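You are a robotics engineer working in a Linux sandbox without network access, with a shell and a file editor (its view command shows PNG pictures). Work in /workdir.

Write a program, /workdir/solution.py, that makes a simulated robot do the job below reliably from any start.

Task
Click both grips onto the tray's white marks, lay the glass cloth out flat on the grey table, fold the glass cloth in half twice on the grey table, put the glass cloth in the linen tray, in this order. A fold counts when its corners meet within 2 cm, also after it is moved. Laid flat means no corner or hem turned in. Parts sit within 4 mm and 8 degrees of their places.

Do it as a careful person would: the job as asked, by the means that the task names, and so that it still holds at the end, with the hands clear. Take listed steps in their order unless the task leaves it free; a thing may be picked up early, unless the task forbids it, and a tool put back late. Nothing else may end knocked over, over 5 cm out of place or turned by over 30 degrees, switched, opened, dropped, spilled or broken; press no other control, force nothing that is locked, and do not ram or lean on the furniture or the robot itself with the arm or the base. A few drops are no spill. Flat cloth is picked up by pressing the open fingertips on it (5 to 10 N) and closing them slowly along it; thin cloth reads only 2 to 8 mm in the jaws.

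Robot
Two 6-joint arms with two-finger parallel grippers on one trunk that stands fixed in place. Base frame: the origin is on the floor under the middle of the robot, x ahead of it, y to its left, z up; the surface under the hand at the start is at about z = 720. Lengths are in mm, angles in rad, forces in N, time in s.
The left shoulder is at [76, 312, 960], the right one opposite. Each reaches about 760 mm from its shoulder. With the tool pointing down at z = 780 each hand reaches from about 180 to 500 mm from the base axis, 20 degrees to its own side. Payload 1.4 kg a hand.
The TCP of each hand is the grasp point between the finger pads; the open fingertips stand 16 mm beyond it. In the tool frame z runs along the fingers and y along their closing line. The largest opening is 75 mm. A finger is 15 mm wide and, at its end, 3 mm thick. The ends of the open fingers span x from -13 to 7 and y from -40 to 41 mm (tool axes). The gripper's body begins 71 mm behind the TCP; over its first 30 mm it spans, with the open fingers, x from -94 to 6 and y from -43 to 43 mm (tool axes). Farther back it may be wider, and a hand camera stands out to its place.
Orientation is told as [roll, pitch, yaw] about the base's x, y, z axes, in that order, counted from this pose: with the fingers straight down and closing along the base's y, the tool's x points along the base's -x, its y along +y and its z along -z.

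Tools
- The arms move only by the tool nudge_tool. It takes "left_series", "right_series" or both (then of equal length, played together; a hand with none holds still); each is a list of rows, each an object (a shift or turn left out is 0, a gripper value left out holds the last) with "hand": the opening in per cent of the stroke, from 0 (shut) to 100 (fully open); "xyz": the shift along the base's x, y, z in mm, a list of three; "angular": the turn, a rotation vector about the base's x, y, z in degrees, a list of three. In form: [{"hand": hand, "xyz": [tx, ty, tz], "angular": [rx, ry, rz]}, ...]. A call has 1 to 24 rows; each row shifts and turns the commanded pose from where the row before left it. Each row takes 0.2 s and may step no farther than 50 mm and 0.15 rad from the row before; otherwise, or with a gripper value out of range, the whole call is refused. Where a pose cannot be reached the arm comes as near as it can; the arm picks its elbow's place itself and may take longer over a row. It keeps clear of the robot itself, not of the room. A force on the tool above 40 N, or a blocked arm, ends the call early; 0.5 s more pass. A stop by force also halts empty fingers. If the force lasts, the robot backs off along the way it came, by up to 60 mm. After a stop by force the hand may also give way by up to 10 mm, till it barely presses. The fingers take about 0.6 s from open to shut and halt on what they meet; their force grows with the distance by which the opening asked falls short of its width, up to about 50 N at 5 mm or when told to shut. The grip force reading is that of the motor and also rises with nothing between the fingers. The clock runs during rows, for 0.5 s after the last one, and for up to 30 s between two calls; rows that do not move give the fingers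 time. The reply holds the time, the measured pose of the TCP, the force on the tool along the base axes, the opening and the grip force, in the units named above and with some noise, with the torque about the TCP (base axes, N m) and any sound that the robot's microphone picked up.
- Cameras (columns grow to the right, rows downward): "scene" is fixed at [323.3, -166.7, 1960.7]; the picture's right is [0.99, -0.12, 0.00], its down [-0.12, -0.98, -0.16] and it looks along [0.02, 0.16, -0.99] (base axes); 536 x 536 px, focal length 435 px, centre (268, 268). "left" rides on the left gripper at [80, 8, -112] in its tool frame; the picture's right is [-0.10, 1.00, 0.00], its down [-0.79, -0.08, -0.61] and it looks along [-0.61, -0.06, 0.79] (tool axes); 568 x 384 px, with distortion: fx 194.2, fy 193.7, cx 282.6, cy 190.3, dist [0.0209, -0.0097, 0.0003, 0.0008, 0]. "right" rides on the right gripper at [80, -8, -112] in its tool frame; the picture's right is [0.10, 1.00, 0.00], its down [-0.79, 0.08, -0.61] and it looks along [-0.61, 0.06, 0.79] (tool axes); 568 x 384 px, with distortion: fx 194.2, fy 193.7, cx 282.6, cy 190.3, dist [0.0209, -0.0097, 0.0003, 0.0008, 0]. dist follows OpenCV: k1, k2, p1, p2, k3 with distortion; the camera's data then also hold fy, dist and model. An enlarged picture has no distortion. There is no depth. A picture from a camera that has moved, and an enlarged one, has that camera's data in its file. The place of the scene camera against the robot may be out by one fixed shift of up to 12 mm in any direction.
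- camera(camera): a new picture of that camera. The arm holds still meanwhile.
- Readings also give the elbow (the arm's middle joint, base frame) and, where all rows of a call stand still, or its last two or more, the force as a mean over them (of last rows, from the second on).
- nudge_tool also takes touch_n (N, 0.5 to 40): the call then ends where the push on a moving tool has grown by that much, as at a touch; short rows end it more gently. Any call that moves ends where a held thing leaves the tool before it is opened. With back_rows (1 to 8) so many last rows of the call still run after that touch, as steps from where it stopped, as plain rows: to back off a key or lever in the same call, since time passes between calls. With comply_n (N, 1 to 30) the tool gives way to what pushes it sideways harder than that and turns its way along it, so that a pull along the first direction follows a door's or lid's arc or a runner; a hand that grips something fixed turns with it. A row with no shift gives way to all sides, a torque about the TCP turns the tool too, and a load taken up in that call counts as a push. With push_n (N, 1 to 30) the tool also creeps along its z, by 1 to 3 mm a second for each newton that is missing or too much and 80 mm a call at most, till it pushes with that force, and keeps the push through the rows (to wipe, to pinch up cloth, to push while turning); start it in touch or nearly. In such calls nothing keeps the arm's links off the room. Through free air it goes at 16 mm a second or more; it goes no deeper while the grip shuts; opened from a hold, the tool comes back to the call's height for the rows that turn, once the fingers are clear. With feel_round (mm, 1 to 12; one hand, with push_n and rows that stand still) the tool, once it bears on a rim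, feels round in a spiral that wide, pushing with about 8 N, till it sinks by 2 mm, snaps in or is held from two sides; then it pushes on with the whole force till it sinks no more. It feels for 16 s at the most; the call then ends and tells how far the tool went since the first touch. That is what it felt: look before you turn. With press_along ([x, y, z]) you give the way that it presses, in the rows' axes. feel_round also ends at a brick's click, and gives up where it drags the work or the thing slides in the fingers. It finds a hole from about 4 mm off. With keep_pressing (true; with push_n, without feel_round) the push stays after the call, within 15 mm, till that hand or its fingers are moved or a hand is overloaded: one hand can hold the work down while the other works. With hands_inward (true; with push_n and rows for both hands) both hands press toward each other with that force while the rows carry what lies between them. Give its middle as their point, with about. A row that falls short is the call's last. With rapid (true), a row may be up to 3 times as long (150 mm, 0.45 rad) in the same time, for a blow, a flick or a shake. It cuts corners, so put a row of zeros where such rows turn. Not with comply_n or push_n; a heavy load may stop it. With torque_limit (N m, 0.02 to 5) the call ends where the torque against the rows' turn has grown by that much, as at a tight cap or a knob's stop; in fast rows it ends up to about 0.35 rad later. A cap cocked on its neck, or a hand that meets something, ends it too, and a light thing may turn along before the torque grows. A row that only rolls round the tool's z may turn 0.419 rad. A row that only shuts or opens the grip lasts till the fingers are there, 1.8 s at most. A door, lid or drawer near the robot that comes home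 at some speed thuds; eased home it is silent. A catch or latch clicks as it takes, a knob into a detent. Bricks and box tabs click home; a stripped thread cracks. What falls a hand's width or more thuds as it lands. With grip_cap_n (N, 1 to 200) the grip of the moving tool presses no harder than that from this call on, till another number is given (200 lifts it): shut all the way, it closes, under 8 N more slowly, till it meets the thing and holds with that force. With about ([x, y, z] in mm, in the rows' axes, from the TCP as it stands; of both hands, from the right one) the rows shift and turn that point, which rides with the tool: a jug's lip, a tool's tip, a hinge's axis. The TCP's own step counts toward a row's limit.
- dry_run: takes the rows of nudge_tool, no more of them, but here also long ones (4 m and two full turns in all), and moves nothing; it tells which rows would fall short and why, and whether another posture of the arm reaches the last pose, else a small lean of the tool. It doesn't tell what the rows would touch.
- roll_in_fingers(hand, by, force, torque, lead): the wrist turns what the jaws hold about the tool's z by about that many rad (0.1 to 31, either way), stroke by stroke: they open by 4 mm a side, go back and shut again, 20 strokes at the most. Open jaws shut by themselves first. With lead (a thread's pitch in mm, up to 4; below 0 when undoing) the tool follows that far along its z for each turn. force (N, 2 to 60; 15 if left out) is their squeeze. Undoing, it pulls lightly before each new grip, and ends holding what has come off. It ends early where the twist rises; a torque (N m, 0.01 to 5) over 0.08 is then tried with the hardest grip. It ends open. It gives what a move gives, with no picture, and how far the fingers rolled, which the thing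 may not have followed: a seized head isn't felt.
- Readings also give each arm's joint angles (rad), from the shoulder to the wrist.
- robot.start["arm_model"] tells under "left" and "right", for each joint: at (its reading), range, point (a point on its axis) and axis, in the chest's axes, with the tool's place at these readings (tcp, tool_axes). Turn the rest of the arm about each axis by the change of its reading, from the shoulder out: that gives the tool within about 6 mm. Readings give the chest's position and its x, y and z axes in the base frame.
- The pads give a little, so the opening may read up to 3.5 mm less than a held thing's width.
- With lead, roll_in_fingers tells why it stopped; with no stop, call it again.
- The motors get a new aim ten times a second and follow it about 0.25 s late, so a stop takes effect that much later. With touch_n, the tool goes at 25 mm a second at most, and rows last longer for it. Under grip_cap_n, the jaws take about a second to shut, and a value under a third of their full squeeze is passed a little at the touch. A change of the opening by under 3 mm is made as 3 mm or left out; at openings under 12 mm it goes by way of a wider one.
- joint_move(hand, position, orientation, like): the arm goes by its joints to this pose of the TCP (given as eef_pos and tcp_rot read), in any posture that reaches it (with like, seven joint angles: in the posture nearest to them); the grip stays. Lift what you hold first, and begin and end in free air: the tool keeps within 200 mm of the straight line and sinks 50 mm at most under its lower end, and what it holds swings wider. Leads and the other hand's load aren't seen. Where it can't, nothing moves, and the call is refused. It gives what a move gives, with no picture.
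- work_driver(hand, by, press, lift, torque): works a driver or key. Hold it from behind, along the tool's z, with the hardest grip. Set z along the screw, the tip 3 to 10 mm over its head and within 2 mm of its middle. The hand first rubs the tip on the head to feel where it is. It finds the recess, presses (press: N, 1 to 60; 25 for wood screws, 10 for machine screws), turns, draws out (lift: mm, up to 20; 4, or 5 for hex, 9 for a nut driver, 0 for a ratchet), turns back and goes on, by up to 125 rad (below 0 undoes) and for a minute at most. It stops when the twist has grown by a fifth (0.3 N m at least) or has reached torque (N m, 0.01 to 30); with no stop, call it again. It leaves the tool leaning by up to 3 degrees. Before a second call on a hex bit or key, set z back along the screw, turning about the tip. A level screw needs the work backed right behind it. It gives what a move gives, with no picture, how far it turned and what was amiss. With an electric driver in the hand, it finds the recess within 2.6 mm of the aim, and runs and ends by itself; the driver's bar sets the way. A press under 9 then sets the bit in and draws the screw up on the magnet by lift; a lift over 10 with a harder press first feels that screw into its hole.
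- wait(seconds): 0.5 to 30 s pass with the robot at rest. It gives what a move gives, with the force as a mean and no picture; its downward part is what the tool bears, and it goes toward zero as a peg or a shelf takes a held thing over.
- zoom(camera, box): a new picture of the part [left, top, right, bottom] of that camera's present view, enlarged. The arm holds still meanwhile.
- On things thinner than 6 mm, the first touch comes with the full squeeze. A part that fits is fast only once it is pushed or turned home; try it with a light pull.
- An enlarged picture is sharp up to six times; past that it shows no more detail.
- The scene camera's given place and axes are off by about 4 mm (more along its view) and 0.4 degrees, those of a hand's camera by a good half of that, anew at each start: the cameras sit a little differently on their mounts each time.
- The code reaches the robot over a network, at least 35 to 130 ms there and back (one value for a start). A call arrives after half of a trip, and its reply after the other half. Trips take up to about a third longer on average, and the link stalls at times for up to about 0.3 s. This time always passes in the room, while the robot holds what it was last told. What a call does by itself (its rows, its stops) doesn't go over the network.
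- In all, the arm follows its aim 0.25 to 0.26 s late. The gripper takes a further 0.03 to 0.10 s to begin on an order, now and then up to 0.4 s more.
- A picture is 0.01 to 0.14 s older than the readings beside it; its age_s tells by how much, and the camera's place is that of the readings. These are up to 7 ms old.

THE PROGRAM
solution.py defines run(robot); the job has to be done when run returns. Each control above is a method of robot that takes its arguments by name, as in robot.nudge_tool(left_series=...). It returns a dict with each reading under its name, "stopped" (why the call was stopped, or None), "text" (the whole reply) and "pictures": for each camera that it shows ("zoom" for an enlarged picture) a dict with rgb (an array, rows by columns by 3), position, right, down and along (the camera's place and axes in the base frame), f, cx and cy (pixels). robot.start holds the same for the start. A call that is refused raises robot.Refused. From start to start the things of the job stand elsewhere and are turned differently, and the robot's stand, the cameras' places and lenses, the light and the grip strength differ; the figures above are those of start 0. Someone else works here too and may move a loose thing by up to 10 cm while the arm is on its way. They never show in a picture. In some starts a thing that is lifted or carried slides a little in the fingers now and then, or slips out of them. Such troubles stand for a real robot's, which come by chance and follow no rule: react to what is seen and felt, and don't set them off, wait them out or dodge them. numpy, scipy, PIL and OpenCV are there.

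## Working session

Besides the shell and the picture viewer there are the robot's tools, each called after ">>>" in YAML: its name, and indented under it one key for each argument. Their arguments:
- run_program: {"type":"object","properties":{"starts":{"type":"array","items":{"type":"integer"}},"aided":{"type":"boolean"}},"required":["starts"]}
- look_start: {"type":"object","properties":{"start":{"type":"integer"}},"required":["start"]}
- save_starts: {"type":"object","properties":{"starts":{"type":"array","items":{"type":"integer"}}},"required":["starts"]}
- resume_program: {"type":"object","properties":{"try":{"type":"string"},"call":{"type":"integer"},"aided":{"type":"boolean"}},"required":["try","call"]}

Start 0 reads:
t: 0.0
left_eef_pos: [321.9, 528.7, 944.0]
left_tcp_rot: [0.014, 0.001, 0.002]
left_contact_force: [0.5, 0.2, 0.0]
left_ft_torque: [0.01, 0.02, -0.02]
left_grip_width: 75.0
left_grip_force: 0.0
left_joint angles: [-0.637, 0.424, 0.0, 1.452, 1.258, 1.583, -0.635]
left_elbow: [163.0, 375.9, 1201.0]
right_eef_pos: [310.0, -124.3, 976.6]
right_tcp_rot: [0.004, 0.0, -0.002]
right_contact_force: [-0.2, -0.1, -0.4]
right_ft_torque: [-0.01, 0.02, 0.0]
right_grip_width: 75.0
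right_grip_force: 0.1
right_joint angles: [0.538, 0.267, 0.0, 1.534, 1.337, 1.569, 0.538]
right_elbow: [137.0, -254.0, 1215.1]
chest position: [-0.0, 0.0, 959.9]
chest axes: [[1.0, 0.0, 0.0], [0.0, 1.0, 0.0], [0.0, 0.0, 1.0]]
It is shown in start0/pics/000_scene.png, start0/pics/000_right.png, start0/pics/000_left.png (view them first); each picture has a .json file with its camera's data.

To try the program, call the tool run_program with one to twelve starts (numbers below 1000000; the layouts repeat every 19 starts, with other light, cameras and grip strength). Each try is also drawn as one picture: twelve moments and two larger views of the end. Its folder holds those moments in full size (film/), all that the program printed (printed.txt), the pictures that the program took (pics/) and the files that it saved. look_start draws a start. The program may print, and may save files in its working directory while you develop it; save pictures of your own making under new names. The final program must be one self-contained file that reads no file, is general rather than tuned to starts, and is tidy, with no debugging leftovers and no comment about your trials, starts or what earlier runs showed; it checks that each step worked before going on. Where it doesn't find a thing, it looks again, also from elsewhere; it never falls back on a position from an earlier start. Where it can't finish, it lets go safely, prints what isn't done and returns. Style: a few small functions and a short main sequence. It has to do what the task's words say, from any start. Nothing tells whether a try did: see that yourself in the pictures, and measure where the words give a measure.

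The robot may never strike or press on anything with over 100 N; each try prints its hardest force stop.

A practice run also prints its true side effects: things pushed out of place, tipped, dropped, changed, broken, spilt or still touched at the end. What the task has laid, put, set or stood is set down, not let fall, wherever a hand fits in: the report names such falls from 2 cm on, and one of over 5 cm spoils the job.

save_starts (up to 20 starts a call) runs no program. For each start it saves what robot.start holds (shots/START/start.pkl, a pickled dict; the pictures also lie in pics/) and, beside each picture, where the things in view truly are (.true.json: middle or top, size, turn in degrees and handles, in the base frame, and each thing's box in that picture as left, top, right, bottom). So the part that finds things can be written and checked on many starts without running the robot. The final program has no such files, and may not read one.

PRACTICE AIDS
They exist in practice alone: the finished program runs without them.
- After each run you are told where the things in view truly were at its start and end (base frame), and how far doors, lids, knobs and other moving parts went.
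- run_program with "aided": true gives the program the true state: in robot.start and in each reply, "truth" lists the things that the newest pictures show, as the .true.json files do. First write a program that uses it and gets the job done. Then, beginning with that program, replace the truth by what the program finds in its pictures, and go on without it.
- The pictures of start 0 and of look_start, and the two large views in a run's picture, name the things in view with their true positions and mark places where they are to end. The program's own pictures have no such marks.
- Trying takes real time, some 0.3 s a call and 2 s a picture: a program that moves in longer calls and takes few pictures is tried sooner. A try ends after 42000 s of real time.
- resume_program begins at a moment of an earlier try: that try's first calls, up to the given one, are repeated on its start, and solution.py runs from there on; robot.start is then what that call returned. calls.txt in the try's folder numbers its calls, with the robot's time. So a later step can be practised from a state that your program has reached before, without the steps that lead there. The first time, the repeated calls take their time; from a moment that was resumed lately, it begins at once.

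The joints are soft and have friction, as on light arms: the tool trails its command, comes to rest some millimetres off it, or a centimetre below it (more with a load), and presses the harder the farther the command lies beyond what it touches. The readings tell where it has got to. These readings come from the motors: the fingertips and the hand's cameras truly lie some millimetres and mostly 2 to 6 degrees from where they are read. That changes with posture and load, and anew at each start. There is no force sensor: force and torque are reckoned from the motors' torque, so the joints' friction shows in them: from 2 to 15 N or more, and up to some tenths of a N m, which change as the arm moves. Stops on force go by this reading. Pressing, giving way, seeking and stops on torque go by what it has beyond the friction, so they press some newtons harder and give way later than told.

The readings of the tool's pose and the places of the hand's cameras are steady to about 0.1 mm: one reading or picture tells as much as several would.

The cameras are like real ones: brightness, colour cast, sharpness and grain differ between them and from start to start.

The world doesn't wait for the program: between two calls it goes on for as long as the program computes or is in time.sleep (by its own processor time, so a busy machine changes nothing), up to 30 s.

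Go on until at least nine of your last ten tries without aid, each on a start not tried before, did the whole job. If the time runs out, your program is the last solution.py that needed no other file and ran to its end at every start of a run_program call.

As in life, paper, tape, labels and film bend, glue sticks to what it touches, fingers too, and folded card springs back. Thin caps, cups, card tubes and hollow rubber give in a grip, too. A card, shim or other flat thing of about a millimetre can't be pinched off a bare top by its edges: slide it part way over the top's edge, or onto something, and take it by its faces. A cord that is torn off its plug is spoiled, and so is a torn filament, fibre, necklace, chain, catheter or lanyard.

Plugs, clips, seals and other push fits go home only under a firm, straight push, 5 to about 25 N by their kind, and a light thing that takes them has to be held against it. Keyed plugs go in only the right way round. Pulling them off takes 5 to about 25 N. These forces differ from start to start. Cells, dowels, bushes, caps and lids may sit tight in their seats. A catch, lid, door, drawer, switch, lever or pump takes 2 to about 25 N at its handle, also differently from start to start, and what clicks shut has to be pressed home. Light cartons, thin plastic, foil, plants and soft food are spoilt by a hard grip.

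```bash
cd /workdir; ls -laR . | head -50; cat start0/pics/*.json; nproc; free -g; python3 -c "import cv2, scipy, numpy; print(cv2.__version__, scipy.__version__, numpy.__version__)"
```

```text
.:
total 16
drwxr-xr-x  4 agent agent 4096 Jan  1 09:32 .
drwxr-xr-x 22 root  root  4096 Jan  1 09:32 ..
drwxr-xr-x  2 agent agent 4096 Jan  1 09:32 pics
drwxr-xr-x  3 agent agent 4096 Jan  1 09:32 start0

./pics:
total 8
drwxr-xr-x 2 agent agent 4096 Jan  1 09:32 .
drwxr-xr-x 4 agent agent 4096 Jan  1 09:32 ..

./start0:
total 12
drwxr-xr-x 3 agent agent 4096 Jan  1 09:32 .
drwxr-xr-x 4 agent agent 4096 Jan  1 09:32 ..
drwxr-xr-x 2 agent agent 4096 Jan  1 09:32 pics

./start0/pics:
total 888
drwxr-xr-x 2 agent agent   4096 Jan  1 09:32 .
drwxr-xr-x 3 agent agent   4096 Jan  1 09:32 ..
-rw-r--r-- 1 agent agent    275 Jan  1  1970 000_left.json
-rw-r--r-- 1 agent agent 264656 Jan  1  1970 000_left.png
-rw-r--r-- 1 agent agent    275 Jan  1  1970 000_right.json
-rw-r--r-- 1 agent agent 258174 Jan  1  1970 000_right.png
-rw-r--r-- 1 agent agent    196 Jan  1  1970 000_scene.json
-rw-r--r-- 1 agent agent 357596 Jan  1  1970 000_scene.png
{"position": [242.6, 533.9, 1056.2], "right": [0.0958, 0.9953, 0.0143], "down": [0.7881, -0.0845, 0.6097], "along": [0.6081, -0.0471, -0.7924], "f": 194.2, "cx": 282.6, "cy": 190.3, "fy": 193.7, "dist": [0.0209, -0.0097, 0.0003, 0.0008, 0], "model": "radial", "age_s": 0.049}{"position": [231.5, -132.0, 1087.2], "right": [-0.0974, 0.9952, 0.0034], "down": [0.7868, 0.0749, 0.6127], "along": [0.6095, 0.0623, -0.7904], "f": 194.2, "cx": 282.6, "cy": 190.3, "fy": 193.7, "dist": [0.0209, -0.0097, 0.0003, 0.0008, 0], "model": "radial", "age_s": 0.053}{"position": [323.3, -166.7, 1960.7], "right": [0.9929, -0.1188, 0.0], "down": [-0.1172, -0.9795, -0.1641],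 "along": [0.0195, 0.1629, -0.9864], "f": 435.1, "cx": 268.0, "cy": 268.0, "age_s": 0.03}2
               total        used        free      shared  buff/cache   available
Mem:               3           0           3           0           0           3
Swap:              0           0           0
4.12.0 1.16.1 2.3.5
```

View /workdir/start0/pics/000_scene.png

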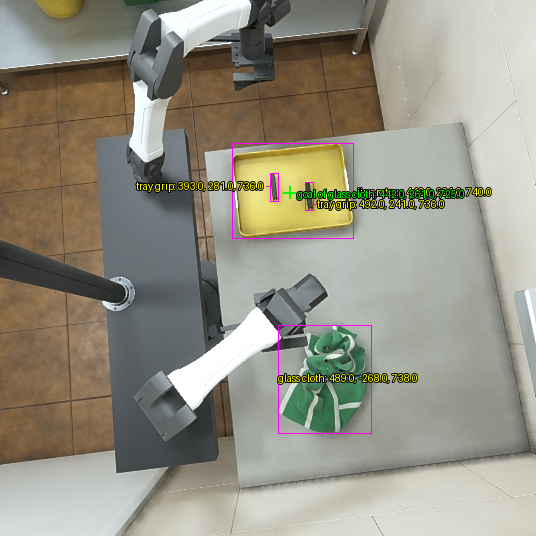

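View /workdir/start0/pics/000_right.png

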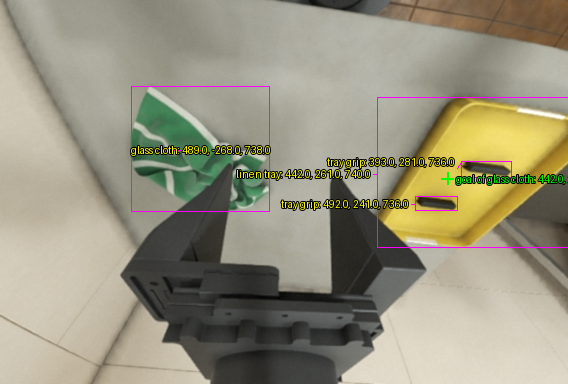

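View /workdir/start0/pics/000_left.png

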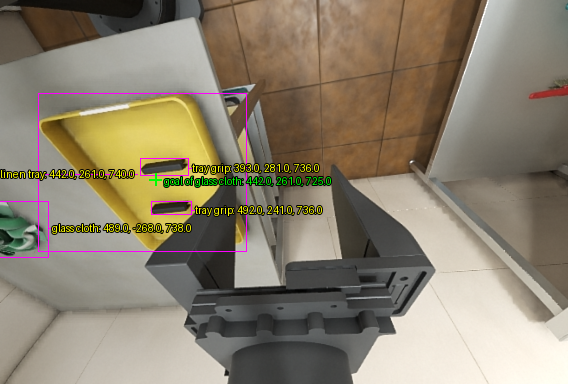

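>>> save_starts:
  starts: [0,1,2,3,4,5,6,7,8,9,10,11,12,13,14,15,16,17,18]

```text
shots/0: start.pkl, pics/000_scene.true.json, pics/000_right.true.json, pics/000_left.true.json
shots/1: start.pkl, pics/000_scene.true.json, pics/000_right.true.json, pics/000_left.true.json
shots/2: start.pkl, pics/000_scene.true.json, pics/000_right.true.json, pics/000_left.true.json
shots/3: start.pkl, pics/000_scene.true.json, pics/000_right.true.json, pics/000_left.true.json
shots/4: start.pkl, pics/000_scene.true.json, pics/000_right.true.json, pics/000_left.true.json
shots/5: start.pkl, pics/000_scene.true.json, pics/000_right.true.json, pics/000_left.true.json
shots/6: start.pkl, pics/000_scene.true.json, pics/000_right.true.json, pics/000_left.true.json
shots/7: start.pkl, pics/000_scene.true.json, pics/000_right.true.json, pics/000_left.true.json
shots/8: start.pkl, pics/000_scene.true.json, pics/000_right.true.json, pics/000_left.true.json
shots/9: start.pkl, pics/000_scene.true.json, pics/000_right.true.json, pics/000_left.true.json
shots/10: start.pkl, pics/000_scene.true.json, pics/000_right.true.json, pics/000_left.true.json
shots/11: start.pkl, pics/000_scene.true.json, pics/000_right.true.json, pics/000_left.true.json
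shots/12: start.pkl, pics/000_scene.true.json, pics/000_right.true.json, pics/000_left.true.json
shots/13: start.pkl, pics/000_scene.true.json, pics/000_right.true.json, pics/000_left.true.json
shots/14: start.pkl, pics/000_scene.true.json, pics/000_right.true.json, pics/000_left.true.json
shots/15: start.pkl, pics/000_scene.true.json, pics/000_right.true.json, pics/000_left.true.json
shots/16: start.pkl, pics/000_scene.true.json, pics/000_right.true.json, pics/000_left.true.json
shots/17: start.pkl, pics/000_scene.true.json, pics/000_right.true.json, pics/000_left.true.json
shots/18: start.pkl, pics/000_scene.true.json, pics/000_right.true.json, pics/000_left.true.json
```

```bash
cd /workdir; ls -R shots/0; cat shots/0/pics/000_scene.true.json; echo; python3 -c "
import pickle
s=pickle.load(open('shots/0/start.pkl','rb'))
for k,v in s.items():
    if k=='pictures':
        for c,p in v.items(): print(c,{a:(b.shape if a=='rgb' else b) for a,b in p.items()})
    else: print(k,':',v)
"
```

```text
shots/0:
pics
start.pkl

shots/0/pics:
000_left.json
000_left.png
000_left.true.json
000_right.json
000_right.png
000_right.true.json
000_scene.json
000_scene.png
000_scene.true.json
{"time_s": 0.0, "things": [{"name": "linen tray", "centre": [442.0, 261.0, 740.0], "size": [250.0, 330.0, 40.0], "yaw": -90.0, "tilt": 0, "foot_top_z": [720.0, 760.0], "box": [232, 143, 353, 238]}, {"name": "tray grip", "centre": [393.0, 281.0, 736.0], "size": [80.0, 14.0, 22.0], "yaw": -90.0, "tilt": 0, "foot_top_z": [725.0, 747.0], "box": [270, 173, 278, 201]}, {"name": "tray grip", "centre": [492.0, 241.0, 736.0], "size": [80.0, 14.0, 22.0], "yaw": -90.0, "tilt": 0, "foot_top_z": [725.0, 747.0], "box": [305, 182, 313, 210]}, {"name": "glass cloth", "centre": [489.0, -268.0, 738.0], "corners": [[434.0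, -154.0, 721.0], [325.0, -360.0, 722.0], [486.0, -425.0, 748.0], [576.0, -178.0, 721.0]], "top_z": 784.0, "own_corners": [[434.0, -154.0, 721.0], [576.0, -178.0, 721.0], [482.0, -300.0, 743.0], [325.0, -360.0, 722.0]], "lies_open": 0.3, "box": [278, 325, 371, 433]}, {"name": "grey table", "top": [597.0, -61.0, 720.0], "size": [950.0, 780.0], "yaw": -90.0}, {"name": "linen tray", "top": [442.0, 261.0, 725.0], "size": [322.0, 242.0], "yaw": 0.0}]}
stopped : None
text : t: 0.0
left_eef_pos: [321.9, 528.7, 944.0]
left_tcp_rot: [0.014, 0.001, 0.002]
left_contact_force: [0.5, 0.2, 0.0]
left_ft_torque: [0.01, 0.02, -0.02]
left_grip_width: 75.0
left_grip_force: 0.0
left_joint angles: [-0.637, 0.424, 0.0, 1.452, 1.258, 1.583, -0.635]
left_elbow: [163.0, 375.9, 1201.0]
right_eef_pos: [310.0, -124.3, 976.6]
right_tcp_rot: [0.004, 0.0, -0.002]
right_contact_force: [-0.2, -0.1, -0.4]
right_ft_torque: [-0.01, 0.02, 0.0]
right_grip_width: 75.0
right_grip_force: 0.1
right_joint angles: [0.538, 0.267, 0.0, 1.534, 1.337, 1.569, 0.538]
right_elbow: [137.0, -254.0, 1215.1]
chest position: [-0.0, 0.0, 959.9]
chest axes: [[1.0, 0.0, 0.0], [0.0, 1.0, 0.0], [0.0, 0.0, 1.0]]
t : 0.0
left_eef_pos : [321.9, 528.7, 944.0]
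left_tcp_rot : [0.014, 0.001, 0.002]
left_contact_force : [0.5, 0.2, 0.0]
left_ft_torque : [0.01, 0.02, -0.02]
left_grip_width : 75.0
left_grip_force : 0.0
left_joint angles : [-0.637, 0.424, 0.0, 1.452, 1.258, 1.583, -0.635]
left_elbow : [163.0, 375.9, 1201.0]
right_eef_pos : [310.0, -124.3, 976.6]
right_tcp_rot : [0.004, 0.0, -0.002]
right_contact_force : [-0.2, -0.1, -0.4]
right_ft_torque : [-0.01, 0.02, 0.0]
right_grip_width : 75.0
right_grip_force : 0.1
right_joint angles : [0.538, 0.267, 0.0, 1.534, 1.337, 1.569, 0.538]
right_elbow : [137.0, -254.0, 1215.1]
chest position : [-0.0, 0.0, 959.9]
chest axes : [[1.0, 0.0, 0.0], [0.0, 1.0, 0.0], [0.0, 0.0, 1.0]]
scene {'position': array([ 323.3, -166.7, 1960.7]), 'right': array([ 0.9929, -0.1188,  0.    ]), 'down': array([-0.1172, -0.9795, -0.1641]), 'along': array([ 0.0195,  0.1629, -0.9864]), 'f': 435.1, 'cx': 268.0, 'cy': 268.0, 'age_s': 0.03, 'rgb': (536, 536, 3)}
right {'position': array([ 231.5, -132. , 1087.2]), 'right': array([-0.0974,  0.9952,  0.0034]), 'down': array([0.7868, 0.0749, 0.6127]), 'along': array([ 0.6095,  0.0623, -0.7904]), 'f': 194.2, 'cx': 282.6, 'cy': 190.3, 'fy': 193.7, 'dist': array([ 0.0209, -0.0097,  0.0003,  0.0008,  0.    ]), 'model': 'radial', 'age_s': 0.053, 'rgb': (384, 568, 3)}
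left {'position': array([ 242.6,  533.9, 1056.2]), 'right': array([0.0958, 0.9953, 0.0143]), 'down': array([ 0.7881, -0.0845,  0.6097]), 'along': array([ 0.6081, -0.0471, -0.7924]), 'f': 194.2, 'cx': 282.6, 'cy': 190.3, 'fy': 193.7, 'dist': array([ 0.0209, -0.0097,  0.0003,  0.0008,  0.    ]), 'model': 'radial', 'age_s': 0.049, 'rgb': (384, 568, 3)}
arm_model : {'left': {'at': [-0.63687, 0.42324, 0.0, 1.45281, 1.25786, 1.58284, -0.636], 'range': [[-2.58309, 3.01942], [-1.53589, 2.05949], [0.0, 0.0], [0.03491, 3.05433], [-1.53589, 1.53589], [0.03491, 3.10669], [-2.05949, 2.05949]], 'point': [[60.0, 300.0, -40.9], [76.1, 311.9, 0.0], [76.1, 311.9, 0.0], [163.3, 376.4, 240.7], [365.6, 526.0, 224.3], [397.8, 549.9, 150.6], [366.0, 526.9, 115.0]], 'axis': [[0.0, 0.0, -1.0], [-0.5947, 0.804, 0.0], [0.0, 0.0, 0.0], [-0.5947, 0.804, 0.0], [-0.5947, 0.804, 0.0], [0.8039, 0.5947, 0.0077], [0.001, -0.0142, 0.9999]], 'slides': [False, False, False, False, False, False, False], 'tcp': [321.9, 528.7, -16.0], 'tool_axes': [[-1.0, -0.0009, 0.001], [-0.0009, 0.9999, 0.0142], [-0.001, 0.0142, -0.9999]]}, 'right': {'at': [0.53739, 0.26721, 0.0, 1.53467, 1.33727, 1.56835, 0.53843], 'range': [[-2.58309, 3.01942], [-1.53589, 2.05949], [0.0, 0.0], [0.03491, 3.05433], [-1.53589, 1.53589], [0.03491, 3.10669], [-2.05949, 2.05949]], 'point': [[60.0, -300.0, -40.9], [77.2, -289.7, 0.0], [77.2, -289.7, 0.0], [137.1, -254.1, 254.6], [353.7, -125.0, 256.9], [387.8, -104.7, 183.0], [353.9, -124.8, 147.6]], 'axis': [[0.0, 0.0, 1.0], [-0.5119, 0.8591, 0.0], [0.0, 0.0, 0.0], [-0.5119, 0.8591, 0.0], [-0.5119, 0.8591, 0.0], [-0.8591, -0.5119, -0.0024], [0.0008, 0.0033, -1.0]], 'slides': [False, False, False, False, False, False, False], 'tcp': [310.0, -124.3, 16.6], 'tool_axes': [[-1.0, 0.001, -0.0008], [0.001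, 1.0, 0.0033], [0.0008, 0.0033, -1.0]]}}
```

```bash
cd /workdir; python3 -c "
import json,pickle,cv2,numpy as np
ims=[]
for i in range(19):
    t=json.load(open(f'shots/{i}/pics/000_scene.true.json'))
    s=pickle.load(open(f'shots/{i}/start.pkl','rb'))
    print('---',i,s['left_eef_pos'],s['right_eef_pos'],s['chest position'],s['pictures']['scene']['position'],s['pictures']['scene']['f'],s['pictures']['scene']['rgb'].shape)
    for th in t['things']:
        print('  ',{k:v for k,v in th.items() if k not in('box','tilt','corners')})
    im=cv2.resize(s['pictures']['scene']['rgb'][:,:,::-1].copy(),(400,400),interpolation=cv2.INTER_AREA)
    cv2.putText(im,str(i),(5,25),0,0.9,(0,0,255),2)
    ims.append(im)
ims.append(np.zeros_like(ims[0]))
cv2.imwrite('m1.png',np.vstack([np.hstack(ims[r*5:r*5+5]) for r in range(4)]))
"
```

```text
--- 0 [321.9, 528.7, 944.0] [310.0, -124.3, 976.6] [-0.0, 0.0, 959.9] [ 323.3 -166.7 1960.7] 435.1 (536, 536, 3)
   {'name': 'linen tray', 'centre': [442.0, 261.0, 740.0], 'size': [250.0, 330.0, 40.0], 'yaw': -90.0, 'foot_top_z': [720.0, 760.0]}
   {'name': 'tray grip', 'centre': [393.0, 281.0, 736.0], 'size': [80.0, 14.0, 22.0], 'yaw': -90.0, 'foot_top_z': [725.0, 747.0]}
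   {'name': 'tray grip', 'centre': [492.0, 241.0, 736.0], 'size': [80.0, 14.0, 22.0], 'yaw': -90.0, 'foot_top_z': [725.0, 747.0]}
   {'name': 'glass cloth', 'centre': [489.0, -268.0, 738.0], 'top_z': 784.0, 'own_corners': [[434.0, -154.0, 721.0], [576.0, -178.0, 721.0], [482.0, -300.0, 743.0], [325.0, -360.0, 722.0]], 'lies_open': 0.3}
   {'name': 'grey table', 'top': [597.0, -61.0, 720.0], 'size': [950.0, 780.0], 'yaw': -90.0}
   {'name': 'linen tray', 'top': [442.0, 261.0, 725.0], 'size': [322.0, 242.0], 'yaw': 0.0}
--- 1 [261.6, 466.2, 974.7] [302.0, -139.4, 1002.2] [0.0, 0.1, 959.9] [ 205.9 -120.5 1961.5] 417.7 (536, 536, 3)
   {'name': 'linen tray', 'centre': [440.0, 248.0, 740.0], 'size': [250.0, 330.0, 40.0], 'yaw': -91.0, 'foot_top_z': [720.0, 760.0]}
   {'name': 'tray grip', 'centre': [391.0, 270.0, 736.0], 'size': [80.0, 14.0, 22.0], 'yaw': -91.0, 'foot_top_z': [725.0, 747.0]}
   {'name': 'tray grip', 'centre': [490.0, 227.0, 736.0], 'size': [80.0, 14.0, 22.0], 'yaw': -91.0, 'foot_top_z': [725.0, 747.0]}
   {'name': 'glass cloth', 'centre': [489.0, -268.0, 738.0], 'top_z': 784.0, 'own_corners': [[434.0, -154.0, 721.0], [576.0, -178.0, 721.0], [482.0, -300.0, 743.0], [325.0, -360.0, 722.0]], 'lies_open': 0.3}
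   {'name': 'grey table', 'top': [597.0, -61.0, 720.0], 'size': [950.0, 780.0], 'yaw': -90.0}
   {'name': 'linen tray', 'top': [440.0, 248.0, 725.0], 'size': [322.0, 242.0], 'yaw': -1.0}
--- 2 [327.1, 220.8, 985.9] [253.5, -99.6, 1011.4] [-0.1, -0.1, 960.1] [ 656.8  262.2 1973.6] 374.1 (536, 536, 3)
   {'name': 'linen tray', 'centre': [405.0, 291.0, 740.0], 'size': [250.0, 330.0, 40.0], 'yaw': -80.0, 'foot_top_z': [720.0, 760.0]}
   {'name': 'tray grip', 'centre': [352.0, 303.0, 736.0], 'size': [80.0, 14.0, 22.0], 'yaw': -80.0, 'foot_top_z': [725.0, 747.0]}
   {'name': 'tray grip', 'centre': [457.0, 280.0, 736.0], 'size': [80.0, 14.0, 22.0], 'yaw': -80.0, 'foot_top_z': [725.0, 747.0]}
   {'name': 'glass cloth', 'centre': [439.0, -218.0, 738.0], 'top_z': 784.0, 'own_corners': [[384.0, -104.0, 721.0], [526.0, -128.0, 721.0], [432.0, -250.0, 743.0], [275.0, -310.0, 722.0]], 'lies_open': 0.3}
   {'name': 'grey table', 'top': [547.0, -11.0, 720.0], 'size': [950.0, 780.0], 'yaw': -90.0}
   {'name': 'linen tray', 'top': [405.0, 291.0, 725.0], 'size': [322.0, 242.0], 'yaw': 10.0}
--- 3 [366.7, 198.7, 943.3] [327.6, -63.9, 943.7] [-0.1, -0.0, 960.1] [ 581.3  318.4 1973.3] 437.9 (536, 536, 3)
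   {'name': 'linen tray', 'centre': [454.0, 299.0, 740.0], 'size': [250.0, 330.0, 40.0], 'yaw': -93.0, 'foot_top_z': [720.0, 760.0]}
   {'name': 'tray grip', 'centre': [405.0, 321.0, 736.0], 'size': [80.0, 14.0, 22.0], 'yaw': -93.0, 'foot_top_z': [725.0, 747.0]}
   {'name': 'tray grip', 'centre': [503.0, 276.0, 736.0], 'size': [80.0, 14.0, 22.0], 'yaw': -93.0, 'foot_top_z': [725.0, 747.0]}
   {'name': 'glass cloth', 'centre': [489.0, -218.0, 738.0], 'top_z': 784.0, 'own_corners': [[434.0, -104.0, 721.0], [576.0, -128.0, 721.0], [482.0, -250.0, 743.0], [325.0, -310.0, 722.0]], 'lies_open': 0.3}
   {'name': 'grey table', 'top': [597.0, -11.0, 720.0], 'size': [950.0, 780.0], 'yaw': -90.0}
   {'name': 'linen tray', 'top': [454.0, 299.0, 725.0], 'size': [322.0, 242.0], 'yaw': -3.0}
--- 4 [379.5, 195.0, 944.8] [253.7, -102.2, 1016.0] [0.1, -0.1, 960.1] [  68.  -150.  1950.5] 496.1 (536, 536, 3)
   {'name': 'linen tray', 'centre': [390.0, 259.0, 740.0], 'size': [250.0, 330.0, 40.0], 'yaw': -89.0, 'foot_top_z': [720.0, 760.0]}
   {'name': 'tray grip', 'centre': [339.0, 278.0, 736.0], 'size': [80.0, 14.0, 22.0], 'yaw': -89.0, 'foot_top_z': [725.0, 747.0]}
   {'name': 'tray grip', 'centre': [440.0, 240.0, 736.0], 'size': [80.0, 14.0, 22.0], 'yaw': -89.0, 'foot_top_z': [725.0, 747.0]}
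   {'name': 'glass cloth', 'centre': [439.0, -268.0, 738.0], 'top_z': 784.0, 'own_corners': [[384.0, -154.0, 721.0], [526.0, -178.0, 721.0], [432.0, -300.0, 743.0], [275.0, -360.0, 722.0]], 'lies_open': 0.3}
   {'name': 'grey table', 'top': [547.0, -61.0, 720.0], 'size': [950.0, 780.0], 'yaw': -90.0}
   {'name': 'linen tray', 'top': [390.0, 259.0, 725.0], 'size': [322.0, 242.0], 'yaw': 1.0}
--- 5 [262.0, 465.5, 1008.7] [296.0, -155.3, 969.5] [-0.0, -0.1, 960.0] [ 813.4   67.1 1961.9] 440.0 (536, 536, 3)
   {'name': 'linen tray', 'centre': [447.0, 250.0, 740.0], 'size': [250.0, 330.0, 40.0], 'yaw': -99.0, 'foot_top_z': [720.0, 760.0]}
   {'name': 'tray grip', 'centre': [401.0, 278.0, 736.0], 'size': [80.0, 14.0, 22.0], 'yaw': -99.0, 'foot_top_z': [725.0, 747.0]}
   {'name': 'tray grip', 'centre': [493.0, 222.0, 736.0], 'size': [80.0, 14.0, 22.0], 'yaw': -99.0, 'foot_top_z': [725.0, 747.0]}
   {'name': 'glass cloth', 'centre': [489.0, -268.0, 738.0], 'top_z': 784.0, 'own_corners': [[434.0, -154.0, 721.0], [576.0, -178.0, 721.0], [482.0, -300.0, 743.0], [325.0, -360.0, 722.0]], 'lies_open': 0.3}
   {'name': 'grey table', 'top': [597.0, -61.0, 720.0], 'size': [950.0, 780.0], 'yaw': -90.0}
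   {'name': 'linen tray', 'top': [447.0, 250.0, 725.0], 'size': [322.0, 242.0], 'yaw': -9.0}
--- 6 [356.1, 251.1, 943.5] [268.9, -42.0, 944.0] [-0.0, -0.1, 960.0] [ 501.5  393.3 1963. ] 472.4 (536, 536, 3)
   {'name': 'linen tray', 'centre': [392.0, 369.0, 740.0], 'size': [250.0, 330.0, 40.0], 'yaw': -91.0, 'foot_top_z': [720.0, 760.0]}
   {'name': 'tray grip', 'centre': [343.0, 390.0, 736.0], 'size': [80.0, 14.0, 22.0], 'yaw': -91.0, 'foot_top_z': [725.0, 747.0]}
   {'name': 'tray grip', 'centre': [442.0, 348.0, 736.0], 'size': [80.0, 14.0, 22.0], 'yaw': -91.0, 'foot_top_z': [725.0, 747.0]}
   {'name': 'glass cloth', 'centre': [439.0, -168.0, 738.0], 'top_z': 784.0, 'own_corners': [[384.0, -54.0, 721.0], [526.0, -78.0, 721.0], [432.0, -200.0, 743.0], [275.0, -260.0, 722.0]], 'lies_open': 0.3}
   {'name': 'grey table', 'top': [547.0, 39.0, 720.0], 'size': [950.0, 780.0], 'yaw': -90.0}
   {'name': 'linen tray', 'top': [392.0, 369.0, 725.0], 'size': [322.0, 242.0], 'yaw': -1.0}
--- 7 [234.4, 491.2, 994.9] [326.0, -69.8, 943.6] [0.1, 0.0, 960.0] [ 212.6 -291.9 1944.8] 475.9 (536, 536, 3)
   {'name': 'linen tray', 'centre': [392.0, 319.0, 740.0], 'size': [250.0, 330.0, 40.0], 'yaw': -91.0, 'foot_top_z': [720.0, 760.0]}
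   {'name': 'tray grip', 'centre': [343.0, 340.0, 736.0], 'size': [80.0, 14.0, 22.0], 'yaw': -91.0, 'foot_top_z': [725.0, 747.0]}
   {'name': 'tray grip', 'centre': [442.0, 298.0, 736.0], 'size': [80.0, 14.0, 22.0], 'yaw': -91.0, 'foot_top_z': [725.0, 747.0]}
   {'name': 'glass cloth', 'centre': [439.0, -218.0, 738.0], 'top_z': 784.0, 'own_corners': [[384.0, -104.0, 721.0], [526.0, -128.0, 721.0], [432.0, -250.0, 743.0], [275.0, -310.0, 722.0]], 'lies_open': 0.3}
   {'name': 'grey table', 'top': [547.0, -11.0, 720.0], 'size': [950.0, 780.0], 'yaw': -90.0}
   {'name': 'linen tray', 'top': [392.0, 319.0, 725.0], 'size': [322.0, 242.0], 'yaw': -1.0}
--- 8 [257.6, 463.2, 996.2] [316.2, -109.1, 944.8] [-0.1, 0.0, 959.8] [ 579.1  302.8 1954.6] 424.9 (536, 536, 3)
   {'name': 'linen tray', 'centre': [446.0, 254.0, 740.0], 'size': [250.0, 330.0, 40.0], 'yaw': -87.0, 'foot_top_z': [720.0, 760.0]}
   {'name': 'tray grip', 'centre': [395.0, 271.0, 736.0], 'size': [80.0, 14.0, 22.0], 'yaw': -87.0, 'foot_top_z': [725.0, 747.0]}
   {'name': 'tray grip', 'centre': [497.0, 237.0, 736.0], 'size': [80.0, 14.0, 22.0], 'yaw': -87.0, 'foot_top_z': [725.0, 747.0]}
   {'name': 'glass cloth', 'centre': [489.0, -268.0, 738.0], 'top_z': 784.0, 'own_corners': [[434.0, -154.0, 721.0], [576.0, -178.0, 721.0], [482.0, -300.0, 743.0], [325.0, -360.0, 722.0]], 'lies_open': 0.3}
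   {'name': 'grey table', 'top': [597.0, -61.0, 720.0], 'size': [950.0, 780.0], 'yaw': -90.0}
   {'name': 'linen tray', 'top': [446.0, 254.0, 725.0], 'size': [322.0, 242.0], 'yaw': 3.0}
--- 9 [343.6, 504.4, 944.5] [303.8, -139.6, 982.6] [-0.1, 0.0, 959.8] [ 637.9  141.7 1962. ] 381.7 (536, 536, 3)
   {'name': 'linen tray', 'centre': [505.0, 218.0, 740.0], 'size': [250.0, 330.0, 40.0], 'yaw': -92.0, 'foot_top_z': [720.0, 760.0]}
   {'name': 'tray grip', 'centre': [456.0, 240.0, 736.0], 'size': [80.0, 14.0, 22.0], 'yaw': -92.0, 'foot_top_z': [725.0, 747.0]}
   {'name': 'tray grip', 'centre': [555.0, 196.0, 736.0], 'size': [80.0, 14.0, 22.0], 'yaw': -92.0, 'foot_top_z': [725.0, 747.0]}
   {'name': 'glass cloth', 'centre': [539.0, -318.0, 738.0], 'top_z': 784.0, 'own_corners': [[484.0, -204.0, 721.0], [626.0, -228.0, 721.0], [532.0, -350.0, 743.0], [375.0, -410.0, 722.0]], 'lies_open': 0.3}
   {'name': 'grey table', 'top': [647.0, -111.0, 720.0], 'size': [950.0, 780.0], 'yaw': -90.0}
   {'name': 'linen tray', 'top': [505.0, 218.0, 725.0], 'size': [322.0, 242.0], 'yaw': -2.0}
--- 10 [214.4, 507.3, 1021.7] [271.5, -31.3, 975.3] [-0.1, 0.1, 960.0] [ 337.7  -46.  2010.5] 388.4 (536, 536, 3)
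   {'name': 'linen tray', 'centre': [401.0, 353.0, 740.0], 'size': [250.0, 330.0, 40.0], 'yaw': -92.0, 'foot_top_z': [720.0, 760.0]}
   {'name': 'tray grip', 'centre': [352.0, 375.0, 736.0], 'size': [80.0, 14.0, 22.0], 'yaw': -92.0, 'foot_top_z': [725.0, 747.0]}
   {'name': 'tray grip', 'centre': [450.0, 331.0, 736.0], 'size': [80.0, 14.0, 22.0], 'yaw': -92.0, 'foot_top_z': [725.0, 747.0]}
   {'name': 'glass cloth', 'centre': [439.0, -168.0, 738.0], 'top_z': 784.0, 'own_corners': [[384.0, -54.0, 721.0], [526.0, -78.0, 721.0], [432.0, -200.0, 743.0], [275.0, -260.0, 722.0]], 'lies_open': 0.3}
   {'name': 'grey table', 'top': [547.0, 39.0, 720.0], 'size': [950.0, 780.0], 'yaw': -90.0}
   {'name': 'linen tray', 'top': [401.0, 353.0, 725.0], 'size': [322.0, 242.0], 'yaw': -2.0}
--- 11 [297.2, 561.4, 944.8] [267.7, -52.7, 1004.9] [0.1, 0.1, 959.9] [ 504.7  312.5 1955.9] 439.7 (536, 536, 3)
   {'name': 'linen tray', 'centre': [392.0, 298.0, 740.0], 'size': [250.0, 330.0, 40.0], 'yaw': -86.0, 'foot_top_z': [720.0, 760.0]}
   {'name': 'tray grip', 'centre': [341.0, 314.0, 736.0], 'size': [80.0, 14.0, 22.0], 'yaw': -86.0, 'foot_top_z': [725.0, 747.0]}
   {'name': 'tray grip', 'centre': [443.0, 281.0, 736.0], 'size': [80.0, 14.0, 22.0], 'yaw': -86.0, 'foot_top_z': [725.0, 747.0]}
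   {'name': 'glass cloth', 'centre': [439.0, -218.0, 738.0], 'top_z': 784.0, 'own_corners': [[384.0, -104.0, 721.0], [526.0, -128.0, 721.0], [432.0, -250.0, 743.0], [275.0, -310.0, 722.0]], 'lies_open': 0.3}
   {'name': 'grey table', 'top': [547.0, -11.0, 720.0], 'size': [950.0, 780.0], 'yaw': -90.0}
   {'name': 'linen tray', 'top': [392.0, 298.0, 725.0], 'size': [322.0, 242.0], 'yaw': 4.0}
--- 12 [259.0, 466.8, 982.6] [365.3, -148.3, 943.5] [-0.0, -0.1, 959.9] [ 836.2  283.4 1926.5] 364.1 (536, 536, 3)
   {'name': 'linen tray', 'centre': [499.0, 259.0, 740.0], 'size': [250.0, 330.0, 40.0], 'yaw': -95.0, 'foot_top_z': [720.0, 760.0]}
   {'name': 'tray grip', 'centre': [451.0, 283.0, 736.0], 'size': [80.0, 14.0, 22.0], 'yaw': -95.0, 'foot_top_z': [725.0, 747.0]}
   {'name': 'tray grip', 'centre': [547.0, 234.0, 736.0], 'size': [80.0, 14.0, 22.0], 'yaw': -95.0, 'foot_top_z': [725.0, 747.0]}
   {'name': 'glass cloth', 'centre': [539.0, -268.0, 738.0], 'top_z': 784.0, 'own_corners': [[484.0, -154.0, 721.0], [626.0, -178.0, 721.0], [532.0, -300.0, 743.0], [375.0, -360.0, 722.0]], 'lies_open': 0.3}
   {'name': 'grey table', 'top': [647.0, -61.0, 720.0], 'size': [950.0, 780.0], 'yaw': -90.0}
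   {'name': 'linen tray', 'top': [499.0, 259.0, 725.0], 'size': [322.0, 242.0], 'yaw': -5.0}
--- 13 [213.3, 512.0, 1021.4] [269.8, -42.5, 982.0] [0.2, -0.1, 960.0] [ 506.2  133.5 2015.2] 423.7 (536, 536, 3)
   {'name': 'linen tray', 'centre': [394.0, 358.0, 740.0], 'size': [250.0, 330.0, 40.0], 'yaw': -94.0, 'foot_top_z': [720.0, 760.0]}
   {'name': 'tray grip', 'centre': [346.0, 382.0, 736.0], 'size': [80.0, 14.0, 22.0], 'yaw': -94.0, 'foot_top_z': [725.0, 747.0]}
   {'name': 'tray grip', 'centre': [443.0, 335.0, 736.0], 'size': [80.0, 14.0, 22.0], 'yaw': -94.0, 'foot_top_z': [725.0, 747.0]}
   {'name': 'glass cloth', 'centre': [439.0, -168.0, 738.0], 'top_z': 784.0, 'own_corners': [[384.0, -54.0, 721.0], [526.0, -78.0, 721.0], [432.0, -200.0, 743.0], [275.0, -260.0, 722.0]], 'lies_open': 0.3}
   {'name': 'grey table', 'top': [547.0, 39.0, 720.0], 'size': [950.0, 780.0], 'yaw': -90.0}
   {'name': 'linen tray', 'top': [394.0, 358.0, 725.0], 'size': [322.0, 242.0], 'yaw': -4.0}
--- 14 [263.9, 463.0, 994.8] [365.5, -149.5, 943.9] [-0.2, -0.0, 959.9] [ 690.   198.1 1969.5] 400.8 (536, 536, 3)
   {'name': 'linen tray', 'centre': [449.0, 234.0, 740.0], 'size': [250.0, 330.0, 40.0], 'yaw': -84.0, 'foot_top_z': [720.0, 760.0]}
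   {'name': 'tray grip', 'centre': [398.0, 249.0, 736.0], 'size': [80.0, 14.0, 22.0], 'yaw': -84.0, 'foot_top_z': [725.0, 747.0]}
   {'name': 'tray grip', 'centre': [501.0, 220.0, 736.0], 'size': [80.0, 14.0, 22.0], 'yaw': -84.0, 'foot_top_z': [725.0, 747.0]}
   {'name': 'glass cloth', 'centre': [489.0, -268.0, 738.0], 'top_z': 784.0, 'own_corners': [[434.0, -154.0, 721.0], [576.0, -178.0, 721.0], [482.0, -300.0, 743.0], [325.0, -360.0, 722.0]], 'lies_open': 0.3}
   {'name': 'grey table', 'top': [597.0, -61.0, 720.0], 'size': [950.0, 780.0], 'yaw': -90.0}
   {'name': 'linen tray', 'top': [449.0, 234.0, 725.0], 'size': [322.0, 242.0], 'yaw': 6.0}
--- 15 [260.3, 466.9, 978.1] [319.3, -101.1, 944.1] [0.2, -0.1, 959.9] [ 317.5 -168.8 1983. ] 395.9 (536, 536, 3)
   {'name': 'linen tray', 'centre': [442.0, 255.0, 740.0], 'size': [250.0, 330.0, 40.0], 'yaw': -89.0, 'foot_top_z': [720.0, 760.0]}
   {'name': 'tray grip', 'centre': [392.0, 273.0, 736.0], 'size': [80.0, 14.0, 22.0], 'yaw': -89.0, 'foot_top_z': [725.0, 747.0]}
   {'name': 'tray grip', 'centre': [493.0, 236.0, 736.0], 'size': [80.0, 14.0, 22.0], 'yaw': -89.0, 'foot_top_z': [725.0, 747.0]}
   {'name': 'glass cloth', 'centre': [489.0, -268.0, 738.0], 'top_z': 784.0, 'own_corners': [[434.0, -154.0, 721.0], [576.0, -178.0, 721.0], [482.0, -300.0, 743.0], [325.0, -360.0, 722.0]], 'lies_open': 0.3}
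   {'name': 'grey table', 'top': [597.0, -61.0, 720.0], 'size': [950.0, 780.0], 'yaw': -90.0}
   {'name': 'linen tray', 'top': [442.0, 255.0, 725.0], 'size': [322.0, 242.0], 'yaw': 1.0}
--- 16 [259.3, 591.9, 945.3] [271.7, -31.8, 973.2] [0.0, 0.1, 960.1] [ 377.3   -5.5 1985.7] 422.6 (536, 536, 3)
   {'name': 'linen tray', 'centre': [400.0, 364.0, 740.0], 'size': [250.0, 330.0, 40.0], 'yaw': -94.0, 'foot_top_z': [720.0, 760.0]}
   {'name': 'tray grip', 'centre': [352.0, 388.0, 736.0], 'size': [80.0, 14.0, 22.0], 'yaw': -94.0, 'foot_top_z': [725.0, 747.0]}
   {'name': 'tray grip', 'centre': [448.0, 340.0, 736.0], 'size': [80.0, 14.0, 22.0], 'yaw': -94.0, 'foot_top_z': [725.0, 747.0]}
   {'name': 'glass cloth', 'centre': [439.0, -168.0, 738.0], 'top_z': 784.0, 'own_corners': [[384.0, -54.0, 721.0], [526.0, -78.0, 721.0], [432.0, -200.0, 743.0], [275.0, -260.0, 722.0]], 'lies_open': 0.3}
   {'name': 'grey table', 'top': [547.0, 39.0, 720.0], 'size': [950.0, 780.0], 'yaw': -90.0}
   {'name': 'linen tray', 'top': [400.0, 364.0, 725.0], 'size': [322.0, 242.0], 'yaw': -4.0}
--- 17 [318.9, 228.4, 997.5] [271.9, -24.5, 943.4] [-0.2, 0.1, 960.1] [ 381.6  103.8 2015.4] 452.2 (536, 536, 3)
   {'name': 'linen tray', 'centre': [397.0, 372.0, 740.0], 'size': [250.0, 330.0, 40.0], 'yaw': -91.0, 'foot_top_z': [720.0, 760.0]}
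   {'name': 'tray grip', 'centre': [348.0, 393.0, 736.0], 'size': [80.0, 14.0, 22.0], 'yaw': -91.0, 'foot_top_z': [725.0, 747.0]}
   {'name': 'tray grip', 'centre': [447.0, 351.0, 736.0], 'size': [80.0, 14.0, 22.0], 'yaw': -91.0, 'foot_top_z': [725.0, 747.0]}
   {'name': 'glass cloth', 'centre': [439.0, -168.0, 738.0], 'top_z': 784.0, 'own_corners': [[384.0, -54.0, 721.0], [526.0, -78.0, 721.0], [432.0, -200.0, 743.0], [275.0, -260.0, 722.0]], 'lies_open': 0.3}
   {'name': 'grey table', 'top': [547.0, 39.0, 720.0], 'size': [950.0, 780.0], 'yaw': -90.0}
   {'name': 'linen tray', 'top': [397.0, 372.0, 725.0], 'size': [322.0, 242.0], 'yaw': -1.0}
--- 18 [257.7, 470.7, 990.1] [314.1, -112.4, 993.8] [-0.1, 0.1, 960.0] [ 433.8   24.1 2001. ] 392.9 (536, 536, 3)
   {'name': 'linen tray', 'centre': [442.0, 273.0, 740.0], 'size': [250.0, 330.0, 40.0], 'yaw': -90.0, 'foot_top_z': [720.0, 760.0]}
   {'name': 'tray grip', 'centre': [392.0, 293.0, 736.0], 'size': [80.0, 14.0, 22.0], 'yaw': -90.0, 'foot_top_z': [725.0, 747.0]}
   {'name': 'tray grip', 'centre': [492.0, 253.0, 736.0], 'size': [80.0, 14.0, 22.0], 'yaw': -90.0, 'foot_top_z': [725.0, 747.0]}
   {'name': 'glass cloth', 'centre': [489.0, -268.0, 738.0], 'top_z': 784.0, 'own_corners': [[434.0, -154.0, 721.0], [576.0, -178.0, 721.0], [482.0, -300.0, 743.0], [325.0, -360.0, 722.0]], 'lies_open': 0.3}
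   {'name': 'grey table', 'top': [597.0, -61.0, 720.0], 'size': [950.0, 780.0], 'yaw': -90.0}
   {'name': 'linen tray', 'top': [442.0, 273.0, 725.0], 'size': [322.0, 242.0], 'yaw': 0.0}
```

View /workdir/m1.png

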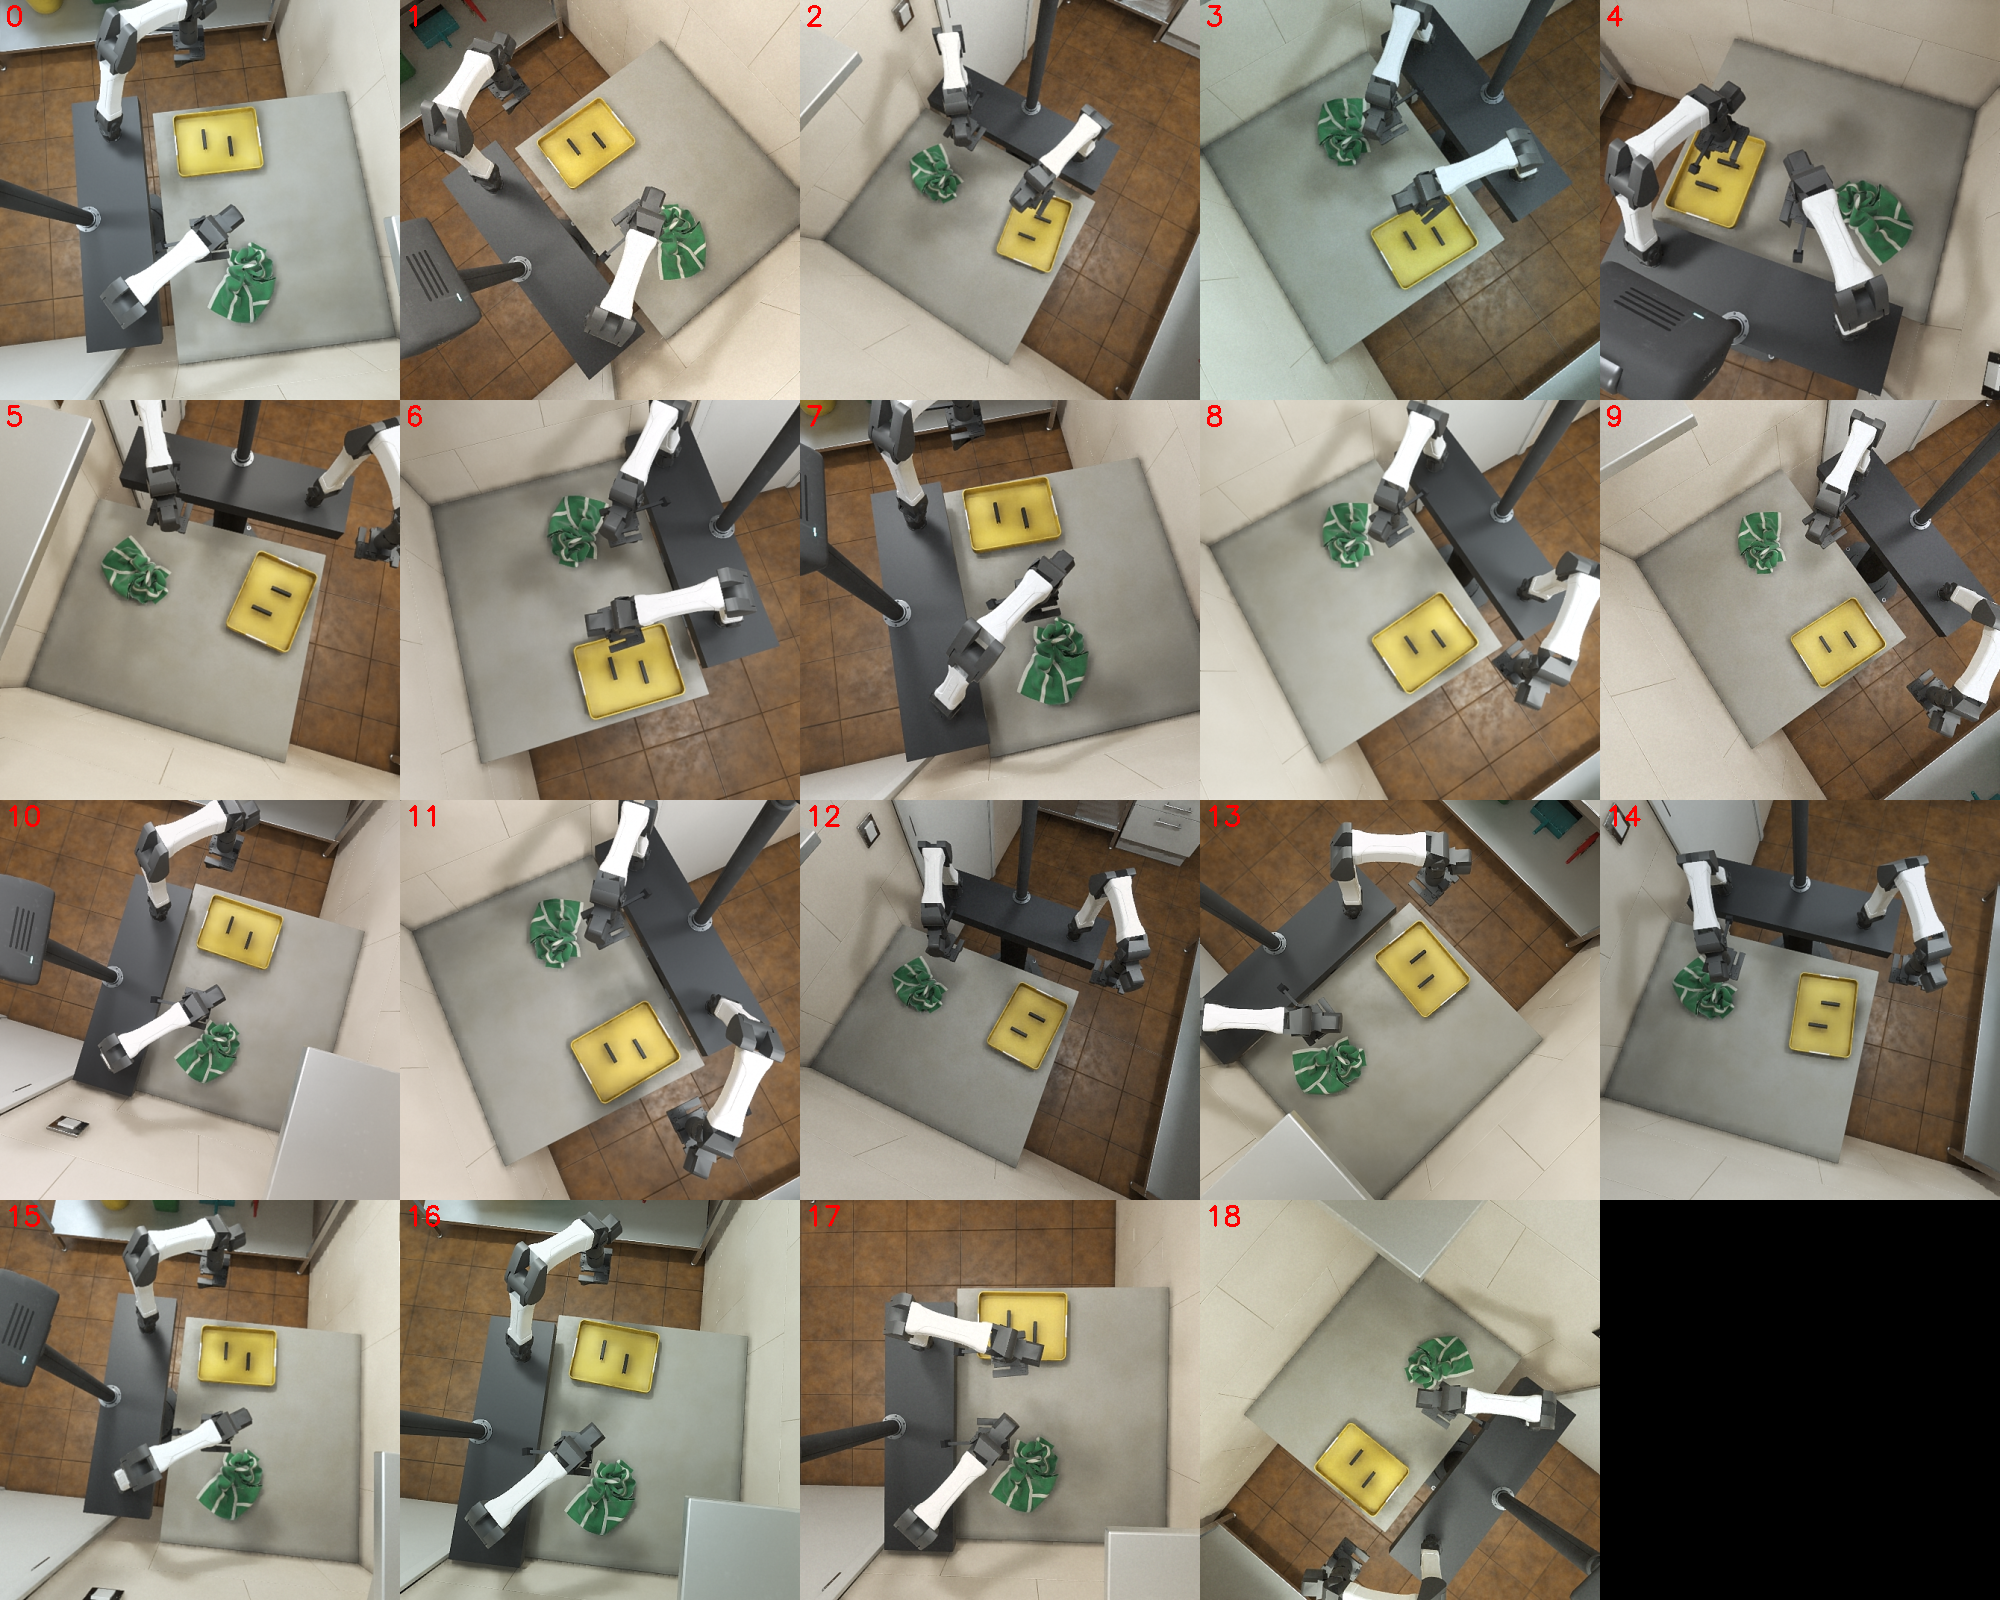

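```bash
cd /workdir; cat > solution.py <<'EOF'
import numpy as np, cv2, time
def proj(c,p):
    d=np.array(p,float)-c['position']
    z=d@c['along']
    return np.array([c['cx']+c['f']*(d@c['right'])/z, c['cy']+c['f']*(d@c['down'])/z])
def run(robot):
    s=robot.start
    print(s['truth'])
    c=s['pictures']['scene']
    r=robot.nudge_tool(right_series=[{'xyz':[-10,-30,0]}]*8)
    print(r['text']); print(r.keys()); print(r['pictures'].keys())
    for p,h in (([442,261,740],70),([460,-280,740],70),([280,261,760],25),([600,261,760],25),([440,261,740],35),([500,-200,740],35),([400,-330,740],35)):
        u=proj(c,p)
        r=robot.zoom(camera='scene',box=[int(u[0]-h),int(u[1]-h),int(u[0]+h),int(u[1]+h)])
        print(r['text']); print({k:(v.shape if k=='rgb' else v) for k,v in r['pictures']['zoom'].items()})
    r=robot.nudge_tool(left_series=[{'xyz':[10,-30,-10]}]*9)
    print(r['text'])
    r=robot.camera(camera='left')
    print(r['text']); print(r.keys())
    r=robot.zoom(camera='left',box=[200,50,370,220])
    print({k:(v.shape if k=='rgb' else v) for k,v in r['pictures']['zoom'].items()})
    r=robot.dry_run(left_series=[{'xyz':[400,0,0]}])
    print(r)
    r=robot.wait(seconds=1)
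    print(r)
EOF
```

```text
(no output)
```

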